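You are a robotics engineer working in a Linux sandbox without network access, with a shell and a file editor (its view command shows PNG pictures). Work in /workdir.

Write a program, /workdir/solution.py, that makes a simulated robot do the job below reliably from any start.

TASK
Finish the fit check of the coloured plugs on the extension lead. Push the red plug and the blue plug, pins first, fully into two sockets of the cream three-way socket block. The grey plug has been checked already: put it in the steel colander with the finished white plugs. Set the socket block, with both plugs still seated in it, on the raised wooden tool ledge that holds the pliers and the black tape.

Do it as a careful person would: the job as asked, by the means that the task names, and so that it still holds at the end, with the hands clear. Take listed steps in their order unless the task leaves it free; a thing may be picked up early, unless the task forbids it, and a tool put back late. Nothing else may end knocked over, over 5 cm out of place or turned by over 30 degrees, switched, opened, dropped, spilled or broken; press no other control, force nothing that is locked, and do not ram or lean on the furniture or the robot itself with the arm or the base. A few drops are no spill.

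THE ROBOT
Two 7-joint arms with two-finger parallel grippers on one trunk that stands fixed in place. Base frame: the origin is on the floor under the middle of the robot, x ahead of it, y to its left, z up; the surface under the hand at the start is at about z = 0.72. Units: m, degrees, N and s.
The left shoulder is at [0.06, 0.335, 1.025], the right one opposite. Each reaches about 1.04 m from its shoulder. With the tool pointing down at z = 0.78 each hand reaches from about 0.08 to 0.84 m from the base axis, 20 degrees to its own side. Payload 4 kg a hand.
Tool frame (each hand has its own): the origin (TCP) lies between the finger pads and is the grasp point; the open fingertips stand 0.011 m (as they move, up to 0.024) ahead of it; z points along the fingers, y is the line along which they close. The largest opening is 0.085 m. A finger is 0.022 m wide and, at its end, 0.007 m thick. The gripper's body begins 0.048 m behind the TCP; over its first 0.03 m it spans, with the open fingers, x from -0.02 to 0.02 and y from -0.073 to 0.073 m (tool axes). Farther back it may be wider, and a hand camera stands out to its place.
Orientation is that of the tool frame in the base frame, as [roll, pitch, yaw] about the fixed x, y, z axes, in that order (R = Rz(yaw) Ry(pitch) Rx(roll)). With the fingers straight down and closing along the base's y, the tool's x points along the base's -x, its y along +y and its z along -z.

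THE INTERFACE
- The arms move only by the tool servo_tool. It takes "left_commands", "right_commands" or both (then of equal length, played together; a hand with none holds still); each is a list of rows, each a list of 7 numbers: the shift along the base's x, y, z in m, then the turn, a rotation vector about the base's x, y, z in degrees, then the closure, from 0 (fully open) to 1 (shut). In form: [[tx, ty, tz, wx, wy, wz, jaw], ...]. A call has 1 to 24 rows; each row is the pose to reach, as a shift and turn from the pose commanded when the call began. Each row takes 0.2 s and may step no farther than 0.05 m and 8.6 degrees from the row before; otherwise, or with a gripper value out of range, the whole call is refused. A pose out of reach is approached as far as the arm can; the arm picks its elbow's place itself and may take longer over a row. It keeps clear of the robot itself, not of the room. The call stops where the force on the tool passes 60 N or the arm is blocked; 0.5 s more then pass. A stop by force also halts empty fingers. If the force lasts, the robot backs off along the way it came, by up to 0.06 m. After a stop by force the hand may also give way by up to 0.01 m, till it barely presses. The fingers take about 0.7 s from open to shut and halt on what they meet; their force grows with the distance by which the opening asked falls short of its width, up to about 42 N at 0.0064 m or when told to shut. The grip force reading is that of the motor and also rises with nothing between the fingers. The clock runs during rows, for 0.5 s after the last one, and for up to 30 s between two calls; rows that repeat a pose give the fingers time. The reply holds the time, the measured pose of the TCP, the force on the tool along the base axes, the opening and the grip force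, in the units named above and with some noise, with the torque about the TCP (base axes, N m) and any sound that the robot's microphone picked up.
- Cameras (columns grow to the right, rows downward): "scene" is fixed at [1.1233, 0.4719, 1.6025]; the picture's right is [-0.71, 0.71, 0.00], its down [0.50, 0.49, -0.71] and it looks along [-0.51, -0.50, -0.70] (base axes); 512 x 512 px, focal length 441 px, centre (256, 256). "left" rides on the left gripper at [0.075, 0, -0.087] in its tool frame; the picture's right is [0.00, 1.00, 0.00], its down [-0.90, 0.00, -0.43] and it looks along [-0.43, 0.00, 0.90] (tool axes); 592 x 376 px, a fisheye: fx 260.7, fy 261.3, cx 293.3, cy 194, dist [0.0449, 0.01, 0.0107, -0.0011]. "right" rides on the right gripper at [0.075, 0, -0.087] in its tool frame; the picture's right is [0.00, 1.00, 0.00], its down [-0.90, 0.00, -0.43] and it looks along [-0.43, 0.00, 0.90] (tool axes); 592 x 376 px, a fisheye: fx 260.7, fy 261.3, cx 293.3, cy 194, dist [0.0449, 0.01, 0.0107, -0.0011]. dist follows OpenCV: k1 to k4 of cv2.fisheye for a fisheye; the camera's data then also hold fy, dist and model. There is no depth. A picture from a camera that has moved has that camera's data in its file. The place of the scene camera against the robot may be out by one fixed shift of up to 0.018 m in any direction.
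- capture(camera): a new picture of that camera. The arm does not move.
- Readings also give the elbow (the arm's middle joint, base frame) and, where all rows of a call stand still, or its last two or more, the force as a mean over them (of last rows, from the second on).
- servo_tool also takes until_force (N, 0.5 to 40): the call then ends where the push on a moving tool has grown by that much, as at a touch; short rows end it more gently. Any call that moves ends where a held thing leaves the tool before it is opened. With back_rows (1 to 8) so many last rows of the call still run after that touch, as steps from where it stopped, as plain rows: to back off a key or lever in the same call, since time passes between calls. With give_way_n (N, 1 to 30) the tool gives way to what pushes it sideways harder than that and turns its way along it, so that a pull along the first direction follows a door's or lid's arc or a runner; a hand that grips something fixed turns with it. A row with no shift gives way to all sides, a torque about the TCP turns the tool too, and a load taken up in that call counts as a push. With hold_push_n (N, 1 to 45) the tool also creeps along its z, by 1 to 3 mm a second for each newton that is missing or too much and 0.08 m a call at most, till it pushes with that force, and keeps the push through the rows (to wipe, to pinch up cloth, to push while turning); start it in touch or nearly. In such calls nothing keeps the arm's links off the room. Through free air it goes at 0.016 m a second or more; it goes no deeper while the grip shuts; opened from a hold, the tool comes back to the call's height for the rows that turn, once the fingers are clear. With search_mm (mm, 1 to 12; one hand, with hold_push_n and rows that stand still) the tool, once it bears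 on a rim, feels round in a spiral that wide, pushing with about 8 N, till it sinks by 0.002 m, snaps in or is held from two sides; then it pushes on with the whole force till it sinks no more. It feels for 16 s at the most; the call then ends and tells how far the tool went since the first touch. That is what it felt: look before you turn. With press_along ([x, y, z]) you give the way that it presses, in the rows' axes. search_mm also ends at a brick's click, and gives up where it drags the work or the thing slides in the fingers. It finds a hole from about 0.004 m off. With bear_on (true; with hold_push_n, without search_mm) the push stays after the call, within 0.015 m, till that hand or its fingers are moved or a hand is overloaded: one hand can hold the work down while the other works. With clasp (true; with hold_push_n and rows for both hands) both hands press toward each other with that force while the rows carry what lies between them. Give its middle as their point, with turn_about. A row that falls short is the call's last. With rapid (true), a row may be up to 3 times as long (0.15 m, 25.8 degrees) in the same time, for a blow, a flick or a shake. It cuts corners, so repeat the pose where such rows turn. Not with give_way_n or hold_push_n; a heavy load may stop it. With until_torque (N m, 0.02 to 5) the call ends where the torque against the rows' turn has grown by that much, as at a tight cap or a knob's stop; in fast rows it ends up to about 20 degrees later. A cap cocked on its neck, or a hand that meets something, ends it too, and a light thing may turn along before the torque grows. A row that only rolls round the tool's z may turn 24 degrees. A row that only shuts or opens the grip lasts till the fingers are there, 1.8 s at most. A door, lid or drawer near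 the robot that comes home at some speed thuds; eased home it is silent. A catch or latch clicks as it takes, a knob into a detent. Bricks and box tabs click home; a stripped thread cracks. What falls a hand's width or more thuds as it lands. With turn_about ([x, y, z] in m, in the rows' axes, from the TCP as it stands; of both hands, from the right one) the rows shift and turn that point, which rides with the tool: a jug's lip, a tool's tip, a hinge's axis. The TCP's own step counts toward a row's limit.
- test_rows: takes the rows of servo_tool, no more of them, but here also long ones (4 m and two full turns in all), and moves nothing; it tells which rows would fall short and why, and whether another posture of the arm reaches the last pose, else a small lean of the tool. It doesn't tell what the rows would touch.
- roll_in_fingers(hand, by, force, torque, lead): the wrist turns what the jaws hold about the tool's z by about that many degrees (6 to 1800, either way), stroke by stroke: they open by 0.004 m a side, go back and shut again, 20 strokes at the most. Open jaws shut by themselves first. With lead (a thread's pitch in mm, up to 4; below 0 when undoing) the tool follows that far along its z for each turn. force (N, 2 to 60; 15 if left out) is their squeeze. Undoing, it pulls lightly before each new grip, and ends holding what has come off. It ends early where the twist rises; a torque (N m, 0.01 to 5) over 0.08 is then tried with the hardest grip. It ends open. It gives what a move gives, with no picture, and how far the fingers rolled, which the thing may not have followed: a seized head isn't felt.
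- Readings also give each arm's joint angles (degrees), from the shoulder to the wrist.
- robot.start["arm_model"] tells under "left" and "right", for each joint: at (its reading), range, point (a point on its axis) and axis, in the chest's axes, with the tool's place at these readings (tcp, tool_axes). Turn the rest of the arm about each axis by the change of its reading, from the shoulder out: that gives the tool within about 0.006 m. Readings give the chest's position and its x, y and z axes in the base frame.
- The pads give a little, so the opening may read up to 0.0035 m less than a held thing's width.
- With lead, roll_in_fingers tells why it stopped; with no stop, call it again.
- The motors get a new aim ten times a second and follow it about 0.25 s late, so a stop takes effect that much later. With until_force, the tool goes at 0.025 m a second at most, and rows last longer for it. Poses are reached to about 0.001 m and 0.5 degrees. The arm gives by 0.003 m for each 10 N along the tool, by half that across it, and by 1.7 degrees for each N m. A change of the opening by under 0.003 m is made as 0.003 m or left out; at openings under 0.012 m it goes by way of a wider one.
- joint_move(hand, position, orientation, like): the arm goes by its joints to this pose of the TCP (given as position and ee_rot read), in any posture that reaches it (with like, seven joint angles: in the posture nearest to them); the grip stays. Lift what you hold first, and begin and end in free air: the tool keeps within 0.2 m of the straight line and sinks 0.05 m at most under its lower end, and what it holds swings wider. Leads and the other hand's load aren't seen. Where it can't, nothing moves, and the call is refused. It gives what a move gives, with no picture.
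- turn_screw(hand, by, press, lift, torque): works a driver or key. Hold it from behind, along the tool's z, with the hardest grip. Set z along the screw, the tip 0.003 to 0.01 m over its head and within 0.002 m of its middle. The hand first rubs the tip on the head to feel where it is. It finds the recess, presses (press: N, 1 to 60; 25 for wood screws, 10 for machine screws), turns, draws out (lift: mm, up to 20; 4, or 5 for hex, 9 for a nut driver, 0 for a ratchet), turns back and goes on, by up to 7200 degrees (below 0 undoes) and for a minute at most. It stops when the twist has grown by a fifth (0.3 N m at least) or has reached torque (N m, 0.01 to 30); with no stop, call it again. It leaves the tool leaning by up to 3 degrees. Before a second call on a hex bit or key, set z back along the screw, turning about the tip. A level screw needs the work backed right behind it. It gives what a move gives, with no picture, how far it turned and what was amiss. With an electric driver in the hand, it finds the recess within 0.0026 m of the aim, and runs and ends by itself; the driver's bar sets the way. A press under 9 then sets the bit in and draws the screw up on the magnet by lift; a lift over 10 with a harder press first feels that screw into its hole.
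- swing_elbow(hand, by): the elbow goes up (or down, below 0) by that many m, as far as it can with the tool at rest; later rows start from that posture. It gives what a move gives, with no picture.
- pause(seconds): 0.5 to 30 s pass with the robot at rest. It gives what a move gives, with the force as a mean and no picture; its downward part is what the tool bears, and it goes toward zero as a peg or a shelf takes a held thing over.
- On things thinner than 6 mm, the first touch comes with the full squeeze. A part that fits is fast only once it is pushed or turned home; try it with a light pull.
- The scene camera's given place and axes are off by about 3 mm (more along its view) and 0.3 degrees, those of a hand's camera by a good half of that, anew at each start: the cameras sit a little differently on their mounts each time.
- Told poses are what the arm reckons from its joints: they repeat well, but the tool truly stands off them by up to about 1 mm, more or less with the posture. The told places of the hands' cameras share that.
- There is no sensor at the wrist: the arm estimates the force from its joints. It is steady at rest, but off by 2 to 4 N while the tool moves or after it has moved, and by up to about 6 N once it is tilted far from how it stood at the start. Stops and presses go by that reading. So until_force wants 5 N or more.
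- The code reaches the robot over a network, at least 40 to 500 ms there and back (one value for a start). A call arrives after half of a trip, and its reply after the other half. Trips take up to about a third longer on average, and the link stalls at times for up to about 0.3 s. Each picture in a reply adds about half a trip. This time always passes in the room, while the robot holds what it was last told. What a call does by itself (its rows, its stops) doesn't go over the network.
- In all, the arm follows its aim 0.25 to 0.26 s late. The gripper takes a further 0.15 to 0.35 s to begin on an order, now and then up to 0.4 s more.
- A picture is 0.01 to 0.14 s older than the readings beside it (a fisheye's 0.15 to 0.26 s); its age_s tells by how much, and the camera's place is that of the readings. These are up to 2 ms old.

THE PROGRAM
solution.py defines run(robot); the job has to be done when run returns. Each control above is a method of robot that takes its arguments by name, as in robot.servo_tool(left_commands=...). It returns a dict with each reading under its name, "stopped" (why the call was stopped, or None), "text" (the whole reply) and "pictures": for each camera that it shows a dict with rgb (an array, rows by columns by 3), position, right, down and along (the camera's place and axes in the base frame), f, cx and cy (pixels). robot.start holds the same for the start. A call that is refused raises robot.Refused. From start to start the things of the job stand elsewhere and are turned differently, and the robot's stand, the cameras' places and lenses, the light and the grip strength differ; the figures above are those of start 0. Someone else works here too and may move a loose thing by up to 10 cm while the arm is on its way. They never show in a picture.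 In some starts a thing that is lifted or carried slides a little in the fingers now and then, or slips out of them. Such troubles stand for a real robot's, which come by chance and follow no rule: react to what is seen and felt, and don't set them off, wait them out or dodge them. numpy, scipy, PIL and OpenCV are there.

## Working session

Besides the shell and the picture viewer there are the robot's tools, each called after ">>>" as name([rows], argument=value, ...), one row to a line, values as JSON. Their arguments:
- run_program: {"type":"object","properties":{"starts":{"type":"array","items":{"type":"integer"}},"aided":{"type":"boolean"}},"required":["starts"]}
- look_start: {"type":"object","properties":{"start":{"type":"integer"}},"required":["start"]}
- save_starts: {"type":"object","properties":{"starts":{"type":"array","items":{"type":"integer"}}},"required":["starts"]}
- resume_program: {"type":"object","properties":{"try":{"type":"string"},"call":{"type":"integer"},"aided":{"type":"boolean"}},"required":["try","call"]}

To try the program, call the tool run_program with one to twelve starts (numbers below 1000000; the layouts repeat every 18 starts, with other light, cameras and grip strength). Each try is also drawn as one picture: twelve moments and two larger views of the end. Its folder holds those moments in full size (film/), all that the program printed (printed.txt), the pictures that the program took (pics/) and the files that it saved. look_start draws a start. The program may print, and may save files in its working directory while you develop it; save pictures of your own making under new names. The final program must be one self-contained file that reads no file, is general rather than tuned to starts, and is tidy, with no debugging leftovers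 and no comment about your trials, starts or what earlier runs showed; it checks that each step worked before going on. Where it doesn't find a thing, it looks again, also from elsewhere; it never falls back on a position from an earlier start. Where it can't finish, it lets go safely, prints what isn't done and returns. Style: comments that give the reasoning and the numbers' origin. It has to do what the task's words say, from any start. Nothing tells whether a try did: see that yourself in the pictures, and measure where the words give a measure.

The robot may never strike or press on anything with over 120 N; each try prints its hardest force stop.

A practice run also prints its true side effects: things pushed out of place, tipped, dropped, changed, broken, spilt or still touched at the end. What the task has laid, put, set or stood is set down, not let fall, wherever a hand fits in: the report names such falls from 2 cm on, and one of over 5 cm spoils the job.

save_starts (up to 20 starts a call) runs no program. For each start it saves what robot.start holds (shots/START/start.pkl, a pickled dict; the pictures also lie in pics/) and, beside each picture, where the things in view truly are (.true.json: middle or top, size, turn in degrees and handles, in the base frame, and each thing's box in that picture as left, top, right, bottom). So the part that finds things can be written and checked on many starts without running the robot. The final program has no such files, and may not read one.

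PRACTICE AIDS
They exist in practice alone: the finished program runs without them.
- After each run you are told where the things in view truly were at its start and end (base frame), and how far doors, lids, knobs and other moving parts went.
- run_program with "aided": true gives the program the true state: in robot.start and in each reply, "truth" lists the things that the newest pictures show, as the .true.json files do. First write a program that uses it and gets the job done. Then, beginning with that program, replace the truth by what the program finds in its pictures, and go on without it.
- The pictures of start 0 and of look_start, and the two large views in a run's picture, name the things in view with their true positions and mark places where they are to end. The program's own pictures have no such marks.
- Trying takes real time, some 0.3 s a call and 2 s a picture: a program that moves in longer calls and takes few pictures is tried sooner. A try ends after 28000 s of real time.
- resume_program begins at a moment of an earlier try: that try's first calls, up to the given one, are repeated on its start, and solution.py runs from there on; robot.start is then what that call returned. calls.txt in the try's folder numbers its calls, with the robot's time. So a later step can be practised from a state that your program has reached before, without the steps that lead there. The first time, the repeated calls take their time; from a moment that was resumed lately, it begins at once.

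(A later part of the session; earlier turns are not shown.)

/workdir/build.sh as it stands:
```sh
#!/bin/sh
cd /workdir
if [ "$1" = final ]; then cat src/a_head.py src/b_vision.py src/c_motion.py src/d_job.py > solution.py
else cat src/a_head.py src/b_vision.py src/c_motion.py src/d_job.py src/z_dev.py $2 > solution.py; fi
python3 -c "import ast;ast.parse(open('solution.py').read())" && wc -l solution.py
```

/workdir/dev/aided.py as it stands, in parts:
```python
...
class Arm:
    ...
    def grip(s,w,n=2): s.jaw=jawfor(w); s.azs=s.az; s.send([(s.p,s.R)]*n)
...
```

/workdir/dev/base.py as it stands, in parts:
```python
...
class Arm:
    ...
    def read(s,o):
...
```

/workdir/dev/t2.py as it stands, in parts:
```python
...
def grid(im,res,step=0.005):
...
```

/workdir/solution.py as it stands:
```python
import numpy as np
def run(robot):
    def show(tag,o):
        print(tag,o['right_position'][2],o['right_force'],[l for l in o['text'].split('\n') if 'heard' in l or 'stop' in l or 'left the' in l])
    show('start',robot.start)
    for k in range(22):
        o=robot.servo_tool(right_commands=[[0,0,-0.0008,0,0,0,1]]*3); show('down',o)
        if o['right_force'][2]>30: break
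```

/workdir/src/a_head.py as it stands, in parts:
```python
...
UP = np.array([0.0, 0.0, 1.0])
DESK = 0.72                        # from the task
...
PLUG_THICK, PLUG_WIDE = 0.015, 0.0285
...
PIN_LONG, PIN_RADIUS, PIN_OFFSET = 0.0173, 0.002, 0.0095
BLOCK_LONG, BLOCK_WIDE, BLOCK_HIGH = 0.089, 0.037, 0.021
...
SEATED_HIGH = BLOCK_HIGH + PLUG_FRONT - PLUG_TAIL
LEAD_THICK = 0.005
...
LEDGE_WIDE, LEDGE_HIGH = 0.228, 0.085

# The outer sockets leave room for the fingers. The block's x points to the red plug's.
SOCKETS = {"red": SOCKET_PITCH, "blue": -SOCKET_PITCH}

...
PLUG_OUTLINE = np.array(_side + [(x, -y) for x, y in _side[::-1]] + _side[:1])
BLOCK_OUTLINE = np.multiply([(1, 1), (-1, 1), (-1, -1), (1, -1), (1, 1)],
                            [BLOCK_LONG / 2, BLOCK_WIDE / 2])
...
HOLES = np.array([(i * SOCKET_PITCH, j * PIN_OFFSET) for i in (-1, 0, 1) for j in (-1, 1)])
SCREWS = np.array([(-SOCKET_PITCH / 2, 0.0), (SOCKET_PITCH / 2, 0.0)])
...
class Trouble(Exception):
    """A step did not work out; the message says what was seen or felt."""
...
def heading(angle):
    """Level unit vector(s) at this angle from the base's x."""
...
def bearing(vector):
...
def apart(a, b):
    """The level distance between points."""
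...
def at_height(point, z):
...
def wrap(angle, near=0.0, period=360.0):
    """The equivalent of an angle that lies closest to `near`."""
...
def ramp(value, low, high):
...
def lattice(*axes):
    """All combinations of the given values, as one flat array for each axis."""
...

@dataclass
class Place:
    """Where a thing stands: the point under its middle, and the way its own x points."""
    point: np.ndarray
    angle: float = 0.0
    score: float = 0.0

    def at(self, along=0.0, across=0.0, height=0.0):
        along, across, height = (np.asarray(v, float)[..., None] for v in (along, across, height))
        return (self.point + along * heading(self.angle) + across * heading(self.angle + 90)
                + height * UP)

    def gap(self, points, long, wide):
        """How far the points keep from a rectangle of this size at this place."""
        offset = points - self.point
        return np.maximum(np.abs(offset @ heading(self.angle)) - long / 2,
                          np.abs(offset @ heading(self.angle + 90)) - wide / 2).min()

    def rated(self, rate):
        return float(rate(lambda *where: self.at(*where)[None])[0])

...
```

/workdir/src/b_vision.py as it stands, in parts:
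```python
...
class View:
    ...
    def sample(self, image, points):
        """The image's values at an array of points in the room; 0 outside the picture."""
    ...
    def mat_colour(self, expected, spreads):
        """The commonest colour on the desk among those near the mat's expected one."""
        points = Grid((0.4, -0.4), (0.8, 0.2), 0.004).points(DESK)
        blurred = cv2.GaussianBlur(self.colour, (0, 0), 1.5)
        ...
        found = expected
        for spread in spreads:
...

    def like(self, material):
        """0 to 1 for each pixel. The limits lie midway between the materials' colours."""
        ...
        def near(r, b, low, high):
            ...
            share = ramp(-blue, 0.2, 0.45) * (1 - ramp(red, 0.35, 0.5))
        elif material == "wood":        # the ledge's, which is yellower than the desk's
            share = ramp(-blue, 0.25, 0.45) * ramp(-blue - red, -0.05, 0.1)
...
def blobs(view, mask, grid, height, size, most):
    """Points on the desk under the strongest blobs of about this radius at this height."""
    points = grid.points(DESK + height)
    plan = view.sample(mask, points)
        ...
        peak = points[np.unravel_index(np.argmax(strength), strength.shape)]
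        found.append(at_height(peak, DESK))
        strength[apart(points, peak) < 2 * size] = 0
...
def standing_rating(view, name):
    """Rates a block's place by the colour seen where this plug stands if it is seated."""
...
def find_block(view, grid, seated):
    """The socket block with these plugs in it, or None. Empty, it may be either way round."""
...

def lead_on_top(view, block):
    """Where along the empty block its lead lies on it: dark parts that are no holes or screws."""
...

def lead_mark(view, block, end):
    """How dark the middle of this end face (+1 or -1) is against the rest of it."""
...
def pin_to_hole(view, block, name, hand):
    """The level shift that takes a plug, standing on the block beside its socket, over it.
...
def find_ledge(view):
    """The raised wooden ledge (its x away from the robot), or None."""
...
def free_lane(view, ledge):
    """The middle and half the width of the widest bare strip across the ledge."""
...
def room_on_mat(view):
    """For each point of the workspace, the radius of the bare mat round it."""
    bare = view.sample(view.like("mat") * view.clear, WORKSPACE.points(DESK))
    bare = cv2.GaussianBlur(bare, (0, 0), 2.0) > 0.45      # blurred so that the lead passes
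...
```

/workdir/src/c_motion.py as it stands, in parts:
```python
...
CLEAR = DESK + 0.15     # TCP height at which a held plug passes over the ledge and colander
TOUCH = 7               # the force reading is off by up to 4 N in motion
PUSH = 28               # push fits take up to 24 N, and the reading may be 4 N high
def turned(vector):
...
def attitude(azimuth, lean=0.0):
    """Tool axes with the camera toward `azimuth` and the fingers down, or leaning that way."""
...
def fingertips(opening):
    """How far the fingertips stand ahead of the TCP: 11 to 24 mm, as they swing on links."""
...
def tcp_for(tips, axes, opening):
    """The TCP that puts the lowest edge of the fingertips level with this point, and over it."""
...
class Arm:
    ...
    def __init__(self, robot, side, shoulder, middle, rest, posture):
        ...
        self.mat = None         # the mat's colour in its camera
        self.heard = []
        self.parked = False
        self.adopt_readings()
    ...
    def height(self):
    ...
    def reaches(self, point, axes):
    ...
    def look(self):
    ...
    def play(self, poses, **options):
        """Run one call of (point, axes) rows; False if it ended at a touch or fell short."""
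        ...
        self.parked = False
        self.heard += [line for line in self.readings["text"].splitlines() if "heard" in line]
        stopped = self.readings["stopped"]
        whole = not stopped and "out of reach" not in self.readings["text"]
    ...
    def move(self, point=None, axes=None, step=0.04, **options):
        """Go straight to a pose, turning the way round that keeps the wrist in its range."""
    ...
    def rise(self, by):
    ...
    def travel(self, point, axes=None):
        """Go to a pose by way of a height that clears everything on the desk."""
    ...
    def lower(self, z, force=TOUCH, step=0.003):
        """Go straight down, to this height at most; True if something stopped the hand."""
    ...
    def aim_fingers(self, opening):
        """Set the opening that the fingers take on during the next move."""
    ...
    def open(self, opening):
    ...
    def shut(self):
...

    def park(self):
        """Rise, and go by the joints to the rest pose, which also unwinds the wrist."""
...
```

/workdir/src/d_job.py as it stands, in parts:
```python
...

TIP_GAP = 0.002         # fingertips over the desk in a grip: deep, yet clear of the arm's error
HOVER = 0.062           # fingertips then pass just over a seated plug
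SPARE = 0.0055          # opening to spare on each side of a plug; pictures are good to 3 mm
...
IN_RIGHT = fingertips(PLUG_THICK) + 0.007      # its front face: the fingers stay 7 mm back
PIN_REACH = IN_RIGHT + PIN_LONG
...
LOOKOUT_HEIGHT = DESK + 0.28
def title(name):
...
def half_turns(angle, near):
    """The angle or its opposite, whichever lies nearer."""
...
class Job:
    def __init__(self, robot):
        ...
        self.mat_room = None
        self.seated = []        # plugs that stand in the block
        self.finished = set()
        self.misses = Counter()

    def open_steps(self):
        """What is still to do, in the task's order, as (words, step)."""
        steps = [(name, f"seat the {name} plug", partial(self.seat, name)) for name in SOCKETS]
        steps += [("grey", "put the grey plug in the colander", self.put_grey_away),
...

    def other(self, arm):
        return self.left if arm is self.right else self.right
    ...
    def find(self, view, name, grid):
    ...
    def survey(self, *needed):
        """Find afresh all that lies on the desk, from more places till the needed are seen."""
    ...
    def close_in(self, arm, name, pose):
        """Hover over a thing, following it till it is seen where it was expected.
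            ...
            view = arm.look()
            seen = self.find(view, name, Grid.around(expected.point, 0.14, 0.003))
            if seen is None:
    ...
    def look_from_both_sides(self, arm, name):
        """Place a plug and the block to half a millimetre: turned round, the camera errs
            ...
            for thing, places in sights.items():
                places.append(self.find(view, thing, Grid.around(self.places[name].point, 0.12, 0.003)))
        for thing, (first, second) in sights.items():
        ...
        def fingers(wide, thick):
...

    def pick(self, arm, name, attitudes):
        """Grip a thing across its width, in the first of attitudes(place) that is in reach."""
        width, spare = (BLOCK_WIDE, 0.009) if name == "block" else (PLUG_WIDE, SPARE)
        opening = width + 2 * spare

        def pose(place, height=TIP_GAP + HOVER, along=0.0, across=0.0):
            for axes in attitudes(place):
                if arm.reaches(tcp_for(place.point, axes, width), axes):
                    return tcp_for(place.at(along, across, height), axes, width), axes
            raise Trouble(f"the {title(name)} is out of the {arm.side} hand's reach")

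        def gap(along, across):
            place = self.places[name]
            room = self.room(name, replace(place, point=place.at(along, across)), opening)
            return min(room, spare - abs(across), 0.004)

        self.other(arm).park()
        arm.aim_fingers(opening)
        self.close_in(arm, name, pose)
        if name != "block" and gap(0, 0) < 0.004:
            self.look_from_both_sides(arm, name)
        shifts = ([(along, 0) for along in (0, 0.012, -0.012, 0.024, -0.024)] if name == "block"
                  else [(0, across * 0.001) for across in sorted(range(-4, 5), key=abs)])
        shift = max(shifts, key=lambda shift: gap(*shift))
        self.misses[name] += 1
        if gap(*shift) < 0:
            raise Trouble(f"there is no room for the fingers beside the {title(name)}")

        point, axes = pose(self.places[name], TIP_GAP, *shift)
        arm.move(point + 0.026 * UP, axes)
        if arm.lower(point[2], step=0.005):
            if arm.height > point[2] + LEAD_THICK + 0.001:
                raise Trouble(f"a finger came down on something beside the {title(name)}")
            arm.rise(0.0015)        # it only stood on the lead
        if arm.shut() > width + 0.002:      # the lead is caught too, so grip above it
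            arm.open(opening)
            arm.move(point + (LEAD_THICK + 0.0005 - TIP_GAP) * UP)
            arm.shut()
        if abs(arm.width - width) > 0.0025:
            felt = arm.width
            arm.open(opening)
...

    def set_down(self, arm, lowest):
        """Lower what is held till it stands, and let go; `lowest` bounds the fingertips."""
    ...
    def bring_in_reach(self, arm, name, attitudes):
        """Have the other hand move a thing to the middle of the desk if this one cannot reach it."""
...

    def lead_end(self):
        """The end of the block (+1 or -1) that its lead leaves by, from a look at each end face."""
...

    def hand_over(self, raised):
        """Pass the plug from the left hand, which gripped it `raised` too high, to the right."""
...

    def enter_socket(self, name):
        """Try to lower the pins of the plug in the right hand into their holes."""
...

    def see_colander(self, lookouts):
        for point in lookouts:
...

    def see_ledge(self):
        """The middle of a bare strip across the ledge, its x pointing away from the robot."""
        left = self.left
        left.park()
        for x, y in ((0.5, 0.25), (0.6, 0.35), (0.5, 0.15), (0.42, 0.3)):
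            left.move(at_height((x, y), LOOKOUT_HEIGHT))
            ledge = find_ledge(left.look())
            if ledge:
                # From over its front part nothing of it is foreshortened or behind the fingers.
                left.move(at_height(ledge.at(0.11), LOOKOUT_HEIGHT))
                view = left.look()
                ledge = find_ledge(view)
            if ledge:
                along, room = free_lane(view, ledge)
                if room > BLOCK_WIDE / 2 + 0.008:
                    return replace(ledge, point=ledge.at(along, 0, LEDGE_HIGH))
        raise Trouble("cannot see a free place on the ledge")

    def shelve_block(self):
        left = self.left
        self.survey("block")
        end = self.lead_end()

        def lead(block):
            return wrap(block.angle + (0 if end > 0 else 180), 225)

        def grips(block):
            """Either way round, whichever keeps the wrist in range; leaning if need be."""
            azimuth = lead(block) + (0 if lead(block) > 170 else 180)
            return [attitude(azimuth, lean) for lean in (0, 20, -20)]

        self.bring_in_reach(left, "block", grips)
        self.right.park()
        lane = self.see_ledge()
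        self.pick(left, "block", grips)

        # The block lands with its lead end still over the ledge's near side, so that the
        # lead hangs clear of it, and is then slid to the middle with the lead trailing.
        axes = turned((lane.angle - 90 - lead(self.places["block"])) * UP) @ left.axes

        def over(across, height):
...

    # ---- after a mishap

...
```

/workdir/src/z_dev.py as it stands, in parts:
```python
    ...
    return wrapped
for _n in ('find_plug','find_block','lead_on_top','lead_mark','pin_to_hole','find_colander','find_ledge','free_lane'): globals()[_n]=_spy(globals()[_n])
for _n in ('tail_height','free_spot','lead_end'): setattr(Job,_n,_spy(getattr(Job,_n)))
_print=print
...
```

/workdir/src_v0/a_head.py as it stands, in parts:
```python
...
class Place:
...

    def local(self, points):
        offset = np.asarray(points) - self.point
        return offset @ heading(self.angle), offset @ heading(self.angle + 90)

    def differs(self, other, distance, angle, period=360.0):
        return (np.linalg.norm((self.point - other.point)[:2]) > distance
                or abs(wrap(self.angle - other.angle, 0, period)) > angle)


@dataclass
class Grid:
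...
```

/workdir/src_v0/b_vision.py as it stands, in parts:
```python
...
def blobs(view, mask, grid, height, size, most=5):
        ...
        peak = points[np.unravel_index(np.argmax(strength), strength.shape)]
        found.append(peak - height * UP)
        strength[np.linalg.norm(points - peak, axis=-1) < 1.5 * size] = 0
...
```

```bash
cd /workdir && cp -r src src_v1 && python3 - <<'E'
s=open('src/a_head.py').read()
s=s.replace('''# The outer sockets leave room for the fingers. The block's x points to the red plug's.
''','''# The outer sockets leave room for the fingers. The block's x points to its lead; the red
# plug catches in the socket at that end and the blue one at the other, else they sit loose.
''')
old=s[s.index('@dataclass\nclass Grid'):]
new='''@dataclass
class Grid:
    """A raster over the desk or ledge, on which pictures are laid out as seen from above."""
    low: tuple
    high: tuple
    cell: float = 0.003
    floor: float = DESK

    def points(self, height=0.0):
        xs, ys = (np.arange(a, b, self.cell) for a, b in zip(self.low, self.high))
        return np.stack(np.broadcast_arrays(xs[:, None], ys[None, :], self.floor + height), -1)

    @staticmethod
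    def around(point, reach):
        return Grid(point[:2] - reach, point[:2] + reach, floor=point[2])


WORKSPACE = Grid((0.3, -0.6), (0.85, 0.35))      # what the hands reach of the desk

'''
s=s.replace(old,new)
open('src/a_head.py','w').write(s)

s=open('src/b_vision.py').read()
s=s.replace("Grid((0.4, -0.4), (0.8, 0.2), 0.004).points(DESK)","Grid((0.4, -0.4), (0.8, 0.2), 0.004).points()")
s=s.replace('''    """Points on the desk under the strongest blobs of about this radius at this height."""
    points = grid.points(DESK + height)''','''    """The points under the strongest blobs of about this radius at this height."""
    points = grid.points(height)''')
s=s.replace("found.append(at_height(peak, DESK))","found.append(peak - height * UP)")
s=s.replace("WORKSPACE.points(DESK)","WORKSPACE.points()")
s=s.replace('''        elif material == "wood":''','''        elif material == "lead":        # told only from the things that it may lie on
            share = near(0.15, -0.07, 0.2, 0.35) * (1 - ramp(light, 0.1, 0.35))
        elif material == "wood":''')
old=s[s.index('def lead_on_top'):s.index('def lead_mark')]
new='''def lead_on_top(view, name, place, seated):
    """The points where the lead lies on a plug, or on the block clear of its seated plugs."""
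    spots = np.transpose(lattice(np.arange(-42, 43) * 0.001, np.arange(-16, 17) * 0.001))
    along, across = spots.T
    if name == "block":
        high, marks = BLOCK_HIGH, [(HOLES, 0.0055), (SCREWS, 0.004)]
        plain = np.all([np.abs(along - SOCKETS[plug]) > 0.04 for plug in seated], axis=0)
    else:
        high, marks = PLUG_THICK, [(np.zeros((1, 2)), 0.0045)]       # a screw in its middle
        plain = (np.abs(along + 0.008) < 0.015) & (np.abs(across) < 0.006 + 0.005 * (along > -0.008))
    for centres, radius in marks:
        plain = plain & (apart(spots[:, None], centres).min(1) > radius)
    points = place.at(along, across, high)
    covered = points[plain & (view.sample(view.like("lead"), points) > 0.6)]
    return covered if len(covered) >= 15 else covered[:0]


def came_along(before, after, block, lift):
    """Whether the block rose by `lift` between two views, rather than staying."""
    points = block.at(*lattice(np.arange(-0.05, 0.05, 0.001), np.arange(-0.025, 0.025, 0.001),
                               [BLOCK_HIGH]))
    points = points[before.sample(before.clear, points) > 0.99]
    was = before.sample(before.like("cream"), points)
    stayed, rose = (np.abs(after.sample(after.like("cream"), points + z * UP) - was).mean()
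                    for z in (0, lift))
    return rose < stayed


'''
s=s.replace(old,new)
open('src/b_vision.py','w').write(s)

s=open('src/d_job.py').read()
s=s.replace('''        self.seated = []        # plugs that stand in the block
        self.finished = set()
        self.misses = Counter()
''','''        self.seated = []        # plugs that stand in the block
        self.loose = Counter()  # how often each plug failed to catch
        self.lead_known = False
        self.lane = None        # the free place on the ledge
        self.finished = set()
''')
old=s[s.index('        steps = [(name, f"seat the'):s.index('    def other(')]
new='''        steps = [(set(SOCKETS), "seat the red and blue plugs", self.seat_plug),
                 ({"grey"}, "put the grey plug in the colander", self.put_grey_away),
                 ({"block"}, "set the socket block on the ledge", self.shelve_block)]
        return [(words, step) for names, words, step in steps if names - self.finished]

'''
s=s.replace(old,new)
s=s.replace("Grid.around(expected.point, 0.14, 0.003)","Grid.around(expected.point, 0.14)")
s=s.replace("Grid.around(self.places[name].point, 0.12, 0.003)","Grid.around(self.places[name].point, 0.12)")
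s=s.replace("WORKSPACE.points(DESK)","WORKSPACE.points()")

old=s[s.index('    def pick('):s.index('    def set_down(')]
new='''    def pick(self, arm, name, attitudes):
        """Grip a thing across its width, in the first of attitudes(place) that is in reach.

        Returns by how much the grip is higher than usual.
        """
        width, spare = (BLOCK_WIDE, 0.009) if name == "block" else (PLUG_WIDE, SPARE)
        opening = width + 2 * spare
        shifts = ([(along * 0.001, 0) for along in (0, -14, 14, -28, 28)] if name == "block"
                  else [(0, across * 0.001) for across in sorted(range(-4, 5), key=abs)])

        def pose(place, height=TIP_GAP + HOVER, along=0.0, across=0.0):
            for axes in attitudes(place):
                if arm.reaches(tcp_for(place.point, axes, width), axes):
                    return tcp_for(place.at(along, across, height), axes, width), axes
            raise Trouble(f"the {title(name)} is out of the {arm.side} hand's reach")

        def gap(shift):
            place = self.places[name]
            room = self.room(name, replace(place, point=place.at(*shift)), opening)
            return min(room, spare - abs(shift[1]), 0.004)

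        self.other(arm).park()
        for attempt in range(4):
            self.uncover(arm, name, pose, opening)
            if name != "block" and gap((0, 0)) < 0.004:
                self.look_from_both_sides(arm, name)
            usable = [shift for shift in sorted(shifts, key=gap, reverse=True) if gap(shift) >= 0]
            if not usable:
                raise Trouble(f"there is no room for the fingers beside the {title(name)}")
            point, axes = pose(self.places[name], TIP_GAP, *usable[attempt % len(usable)])
            # When nothing else helps, the lead is gripped along with the block.
            slack = LEAD_THICK if name == "block" and attempt == 3 else 0.0025
            if arm.grip(point, axes, width, opening, slack):
                if name != "block":
                    del self.places[name]
                return arm.point[2] - point[2]
            arm.rise(HOVER)
        raise Trouble(f"the fingers find no clean grip on the {title(name)}")

'''
s=s.replace(old,new)

old=s[s.index('    def lead_end('):s.index('    def hand_over(')]
new='''    def find_lead_end(self):
        """Turn the block's x to its lead, which shows as a dark spot on one end face."""
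        block, marks = self.places["block"], {}
        axes = attitude(half_turns(block.angle + 90, 30))
        for end in (1, -1):
            self.right.travel(block.at(end * 0.13, 0, 0.135) - 0.02 * axes[:, 0], axes)
            view = self.right.look()
            seen = self.find(view, "block", Grid.around(block.point, 0.08))
            if not (seen and seen.near(block, 0.015, 15)):
                raise Trouble("the socket block is no longer where it was")
            marks[end] = lead_mark(view, seen, end)
        if marks[-1] > marks[1]:
            block.angle = wrap(block.angle + 180)
        self.lead_known = True

    def uncover(self, arm, name, pose, opening):
        """Hover over a thing as close_in does, and take the lead off it if it lies there."""
        for lifts_left in range(4, -1, -1):
            arm.aim_fingers(opening)
            view = self.close_in(arm, name, pose)
            covered = lead_on_top(view, name, self.places[name], self.seated)
            if not (len(covered) and lifts_left):
                return
            self.lift_lead(arm, name, covered)

    def lift_lead(self, arm, name, covered):
        """Pinch the lead and carry it sideways off a thing, by a short way and not onto another."""
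        neighbours = apart(covered[:, None], covered) < 0.02
        stretch = covered[neighbours[np.argmax(neighbours.sum(1))]]
        middle = stretch.mean(0)
        across = np.linalg.svd(stretch - middle)[2][1]
        corners = self.places[name].at(*(BLOCK_OUTLINE if name == "block" else PLUG_OUTLINE).T)

        def shift(way):     # 25 mm more than it takes, as the lead springs back
            return way * (((corners - middle) @ way).max() + 0.025)

        def cost(way):
            others = [apart(middle + shift(way), place.point)
                      for other, place in self.places.items() if other != name]
            return np.linalg.norm(shift(way)) - min(others + [0.05])

        axes = attitude(half_turns(bearing(across) + 90, arm.middle))
        point = tcp_for(middle + 0.0007 * UP, axes, 0)
        arm.aim_fingers(0.018)
        arm.move(at_height(point, arm.point[2]), axes)
        arm.move(point + 0.02 * UP)
        if arm.lower(point[2]):
            arm.rise(0.001)
        if 0.001 < arm.shut() < LEAD_THICK + 0.002:
            arm.rise(0.008)
            arm.move(arm.point + shift(min((across, -across), key=cost)), step=0.012)
            arm.lower(point[2])
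        arm.open(0.018)
        arm.rise(0.03)

    # ---- the plugs

    def seat_plug(self):
        """Seat the next of the two plugs."""
        def upright(place):
            return [attitude(place.angle)]

        def above(block):
            return block.at(0, 0, 0.1), attitude(half_turns(block.angle + 90, 30))

        def leeway(name):
            """How far this plug, once seated, would stand from one that is yet to be gripped."""
            socket = self.places["block"].at(SOCKETS[name])
            return min([apart(socket, self.places[other].point)
                        for other in waiting if other != name] + [0.07])

        waiting = [name for name in SOCKETS if name not in self.finished]
        name = next((name for name in waiting if name in self.seated), None)
        if name is None:
            self.survey("block", *waiting)
            self.bring_in_reach(self.right, "block", upright)
            self.uncover(self.right, "block", above, 0.085)
            if not self.lead_known:
                self.find_lead_end()
            name = max(waiting, key=leeway)
            self.bring_in_reach(self.left, name, upright)
            self.hand_over(self.pick(self.left, name, upright))
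            self.insert(name)
        while not self.caught(name):
            self.insert(name)
        self.finished.add(name)

'''
s=s.replace(old,new)

old=s[s.index('    def enter_socket('):s.index('    def see_colander(')]
new='''    def over_socket(self, name, block, height, share=1.0):
        """The right hand's pose over a plug's socket, or that share of the way out to it."""
        return block.at(share * SOCKETS[name], 0, height), attitude(half_turns(block.angle + 90, 30))

    def enter_socket(self, name):
        """Try to lower the pins of the plug in the right hand into their holes."""
        right, touching = self.right, BLOCK_HIGH + PIN_REACH
        self.close_in(right, "block", partial(self.over_socket, name, height=touching + 0.04))
        # Standing the pins on the block midway between two sockets tells how far they
        # stick out of the hand, and brings them into the plane of the holes.
        block = self.places["block"]
        point, axes = self.over_socket(name, block, touching, 0.5)
        right.move(point + 0.016 * UP, axes)
        touched = right.lower(point[2] - 0.016)
        top = right.height
        shift = pin_to_hole(right.look(), block, name, Place(right.point, right.azimuth))
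        if touched and shift is not None:
            right.rise(0.003)
            right.move(right.point + shift, step=0.005)
            right.lower(top - PIN_LONG, step=0.002)
            if right.height > top - 0.004:      # on the holes' rims: feel round for them
                right.move(at_height(right.point, top + 0.002))
                right.play([(right.point, right.axes)] * 3, hold_push_n=10, search_mm=4)
            if right.height < top - 0.004:
                return True
        right.move(at_height(right.point, top + 0.04))
        return False

    def insert(self, name):
        """Push the plug in the right hand into its socket, and let go."""
        right = self.right
        right.snapped = False
        if not any(self.enter_socket(name) for _ in range(4)):
            raise Trouble(f"the pins of the {name} plug do not enter the socket")
        right.lower(right.point[2] - PIN_LONG - 0.025, PUSH, step=0.002)
        self.seated.append(name)
        right.open(PLUG_THICK + 0.012)
        right.rise(0.045)

    def caught(self, name):
        """Whether a plug in the block is fast. If not, it ends in the right hand again."""
        right = self.right
        if right.snapped:
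            return True
        # It may have slid in the fingers under the push, so it is pressed again from behind.
        view = self.close_in(right, "block", partial(self.over_socket, name, height=0.11))
        block = self.places["block"]
        if block.rated(standing_rating(view, name)) < 0.3:
            self.seated.remove(name)
            raise Trouble(f"the {name} plug is not in its socket")
        tail, axes = self.over_socket(name, block, SEATED_HIGH + fingertips(0))
        right.aim_fingers(0)
        right.move(tail + 0.022 * UP, axes)
        right.shut()
        right.lower(tail[2] - 0.02, PUSH, step=0.002)
        proud = right.height - tail[2]
        right.move(tail + 0.022 * UP)
        if right.snapped or (self.loose[name] >= 2 and abs(proud) < 0.0012):
            return True

        # Still no snap: a light pull takes the block along, or else the plug comes out.
        right.open(PLUG_THICK + 0.016)
        right.lower(block.point[2] + BLOCK_HIGH + IN_RIGHT + max(proud, 0))
        if abs(right.shut() - PLUG_THICK) > 0.004:
            right.open(PLUG_THICK + 0.016)
            raise Trouble(f"the fingers find no {name} plug in its socket")
        before = right.look()
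        right.rise(0.01)
        if came_along(before, right.look(), block, 0.01):
            right.lower(right.point[2] - 0.015)
            right.open(PLUG_THICK + 0.012)
            right.rise(0.045)
            return True
        right.load = PLUG_THICK
        self.seated.remove(name)
        self.loose[name] += 1
        right.rise(0.045)
        if not self.seated:     # the block's ends may have been mistaken
            block.angle = wrap(block.angle + 180)
        if self.loose[name] > 2:
            raise Trouble(f"the {name} plug does not catch in the socket")
        return False

    # ---- the colander

'''
s=s.replace(old,new)

old=s[s.index('    def see_ledge('):s.index('    # ---- after a mishap')]
new='''    def see_ledge(self):
        """The ledge, and a view from over its front part, where nothing of it is hidden."""
        left = self.left
        left.park()
        for point in ((0.5, 0.25), (0.6, 0.35), (0.5, 0.15), (0.42, 0.3)):
            left.move(at_height(point, LOOKOUT_HEIGHT))
            ledge = find_ledge(left.look())
            if ledge:
                left.move(at_height(ledge.at(0.11), LOOKOUT_HEIGHT))
                view = left.look()
                ledge = find_ledge(view)
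            if ledge:
                return replace(ledge, point=ledge.at(height=LEDGE_HIGH)), view
        raise Trouble("cannot see the ledge")

    def shelve_block(self):
        """Carry the block to the ledge till it is seen standing there with both plugs."""
        def grips(block):
            """Either way round, whichever keeps the wrist in range; leaning if need be."""
            azimuth = wrap(block.angle, 225)
            return [attitude(azimuth + 180 * (azimuth < 170), lean) for lean in (0, 20, -20)]

        left = self.left
        self.right.park()
        for _ in range(3):
            ledge, view = self.see_ledge()
            block = find_block(view, Grid.around(ledge.at(0.1), LEDGE_WIDE / 2), self.seated)
            if block:
                along, across = ledge.local(block.at(*BLOCK_OUTLINE.T))
                if (along.min() > 0.01 and np.abs(across).max() < LEDGE_WIDE / 2 - 0.01
                        and all(block.rated(standing_rating(view, name)) > 0.3 for name in SOCKETS)):
                    self.finished.add("block")
                    left.park()
                    return
                self.places = {"block": block}
            else:
                along, room = free_lane(view, ledge)
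                if room < BLOCK_WIDE / 2 + 0.008:
                    raise Trouble("cannot see a free place on the ledge")
                self.lane = replace(ledge, point=ledge.at(along))
                self.survey("block")
                self.bring_in_reach(left, "block", grips)
            self.pick(left, "block", grips)
            self.carry_block()
        raise Trouble("the socket block does not stand well on the ledge")

    def carry_block(self):
        """The block lands with its lead end still over the ledge's near side, so that the
        lead hangs clear of it, and is then slid to the middle with the lead trailing."""
        left, lane = self.left, self.lane
        axes = turned((lane.angle - 90 - self.places["block"].angle) * UP) @ left.axes

        def over(across, height):
            return tcp_for(lane.at(0, across, TIP_GAP + height), axes, BLOCK_WIDE)

        left.rise(0.03)
        left.move(over(-LEDGE_WIDE / 2 - 0.08, 0.025), axes, step=0.03)
        left.move(over(-LEDGE_WIDE / 2 + 0.033, 0.025), step=0.03)
        if not left.lower(over(0, -0.012)[2]):
            raise Trouble("the ledge is not where it was seen")
        left.move(at_height(over(-0.01, 0), left.point[2] + 0.0005), step=0.012)
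        self.set_down(left, lane.point[2] - 0.012)
        left.rise(HOVER)

'''
s=s.replace(old,new)
open('src/d_job.py','w').write(s)

s=open('src/a_head.py').read()
old=s[s.index('    def gap(self'):s.index('    def rated(')]
new='''    def local(self, points):
        """How far the points lie along and across from here."""
        return [(points - self.point) @ heading(self.angle + turn) for turn in (0, 90)]

    def gap(self, points, long, wide):
        """How far the points keep from a rectangle of this size at this place."""
        along, across = self.local(points)
        return np.maximum(np.abs(along) - long / 2, np.abs(across) - wide / 2).min()

'''
s=s.replace(old,new)
open('src/a_head.py','w').write(s)

s=open('src/c_motion.py').read()
s=s.replace("        self.heard = []\n","        self.snapped = False    # whether a plug was heard to catch\n")
s=s.replace('''        self.heard += [line for line in self.readings["text"].splitlines() if "heard" in line]
''','''        self.snapped |= any(line.startswith("heard") and "snap" in line
                            for line in self.readings["text"].splitlines())
''')
s=s.replace('''    def park(self):''','''    def grip(self, point, axes, width, opening, slack):
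        """Go down to a pose and shut; True if the fingers then hold a thing of this width."""
        self.move(point + 0.026 * UP, axes)
        if self.lower(point[2], step=0.005):
            if self.height > point[2] + LEAD_THICK + 0.001:
                return False
            self.rise(0.0015)       # a finger only stood on the lead
        if self.shut() > width + 0.002:     # the lead is caught too, so grip above it
            self.open(opening)
            self.move(point + LEAD_THICK * UP - (TIP_GAP - 0.0005) * UP)
            self.shut()
        if -0.0025 < self.width - width < slack:
            self.load = width
        else:
            self.open(opening)
        return self.load is not None

    def park(self):''')
s=s.replace('''TOUCH = 7 ''','''TIP_GAP = 0.002         # fingertips over the desk in a grip: deep, yet clear of the arm's error
TOUCH = 7 ''')
open('src/c_motion.py','w').write(s)
s=open('src/d_job.py').read()
s=s.replace('''TIP_GAP = 0.002         # fingertips over the desk in a grip: deep, yet clear of the arm's error
''','')
open('src/d_job.py','w').write(s)
s=open('src/z_dev.py').read()
s=s.replace("'lead_on_top','lead_mark'","'lead_on_top','came_along','lead_mark'").replace("('tail_height','free_spot','lead_end')","('free_spot','caught')")
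open('src/z_dev.py','w').write(s)
E
./build.sh dev
```

```text
1256 solution.py
```

```bash
cd /workdir && python3 - <<'E'
s=open('src/d_job.py').read()
old=s[s.index("        proud = right.height - tail[2]"):s.index("        # Still no snap")]
new='''        proud = right.height - tail[2]
        flush = abs(proud) < 0.0012
        right.move(tail + 0.022 * UP)
        if right.snapped or (flush and self.loose[name] == 2):
            return True

'''
s=s.replace(old,new)
old=s[s.index("        self.loose[name] += 1"):s.index("    # ---- the colander")]
new='''        right.rise(0.045)
        if not flush:
            raise Trouble(f"the {name} plug stood {proud:.3f} m proud of the block")
        self.loose[name] += 1
        if not self.seated:     # the block's ends may have been mistaken
            block.angle = wrap(block.angle + 180)
        return False

'''
s=s.replace(old,new)
open('src/d_job.py','w').write(s)
E
./build.sh dev; cat > dev/sum.sh <<'E'
#!/bin/sh
for r in /workdir/runs/$1_*; do echo "== $(basename $r): $(tail -1 $r/calls.txt | cut -d' ' -f1-3) snaps $(grep -c 'heard: snap' $r/log.txt) lifts $(grep -c 'shut<lift_lead' $r/log.txt)"; grep -E "PRINT|Error|heard: [^s]|left the tool|= came_along" $r/log.txt | cut -c1-170 | head -${2:-8}; done
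E
chmod +x dev/sum.sh
```

```text
1257 solution.py
```

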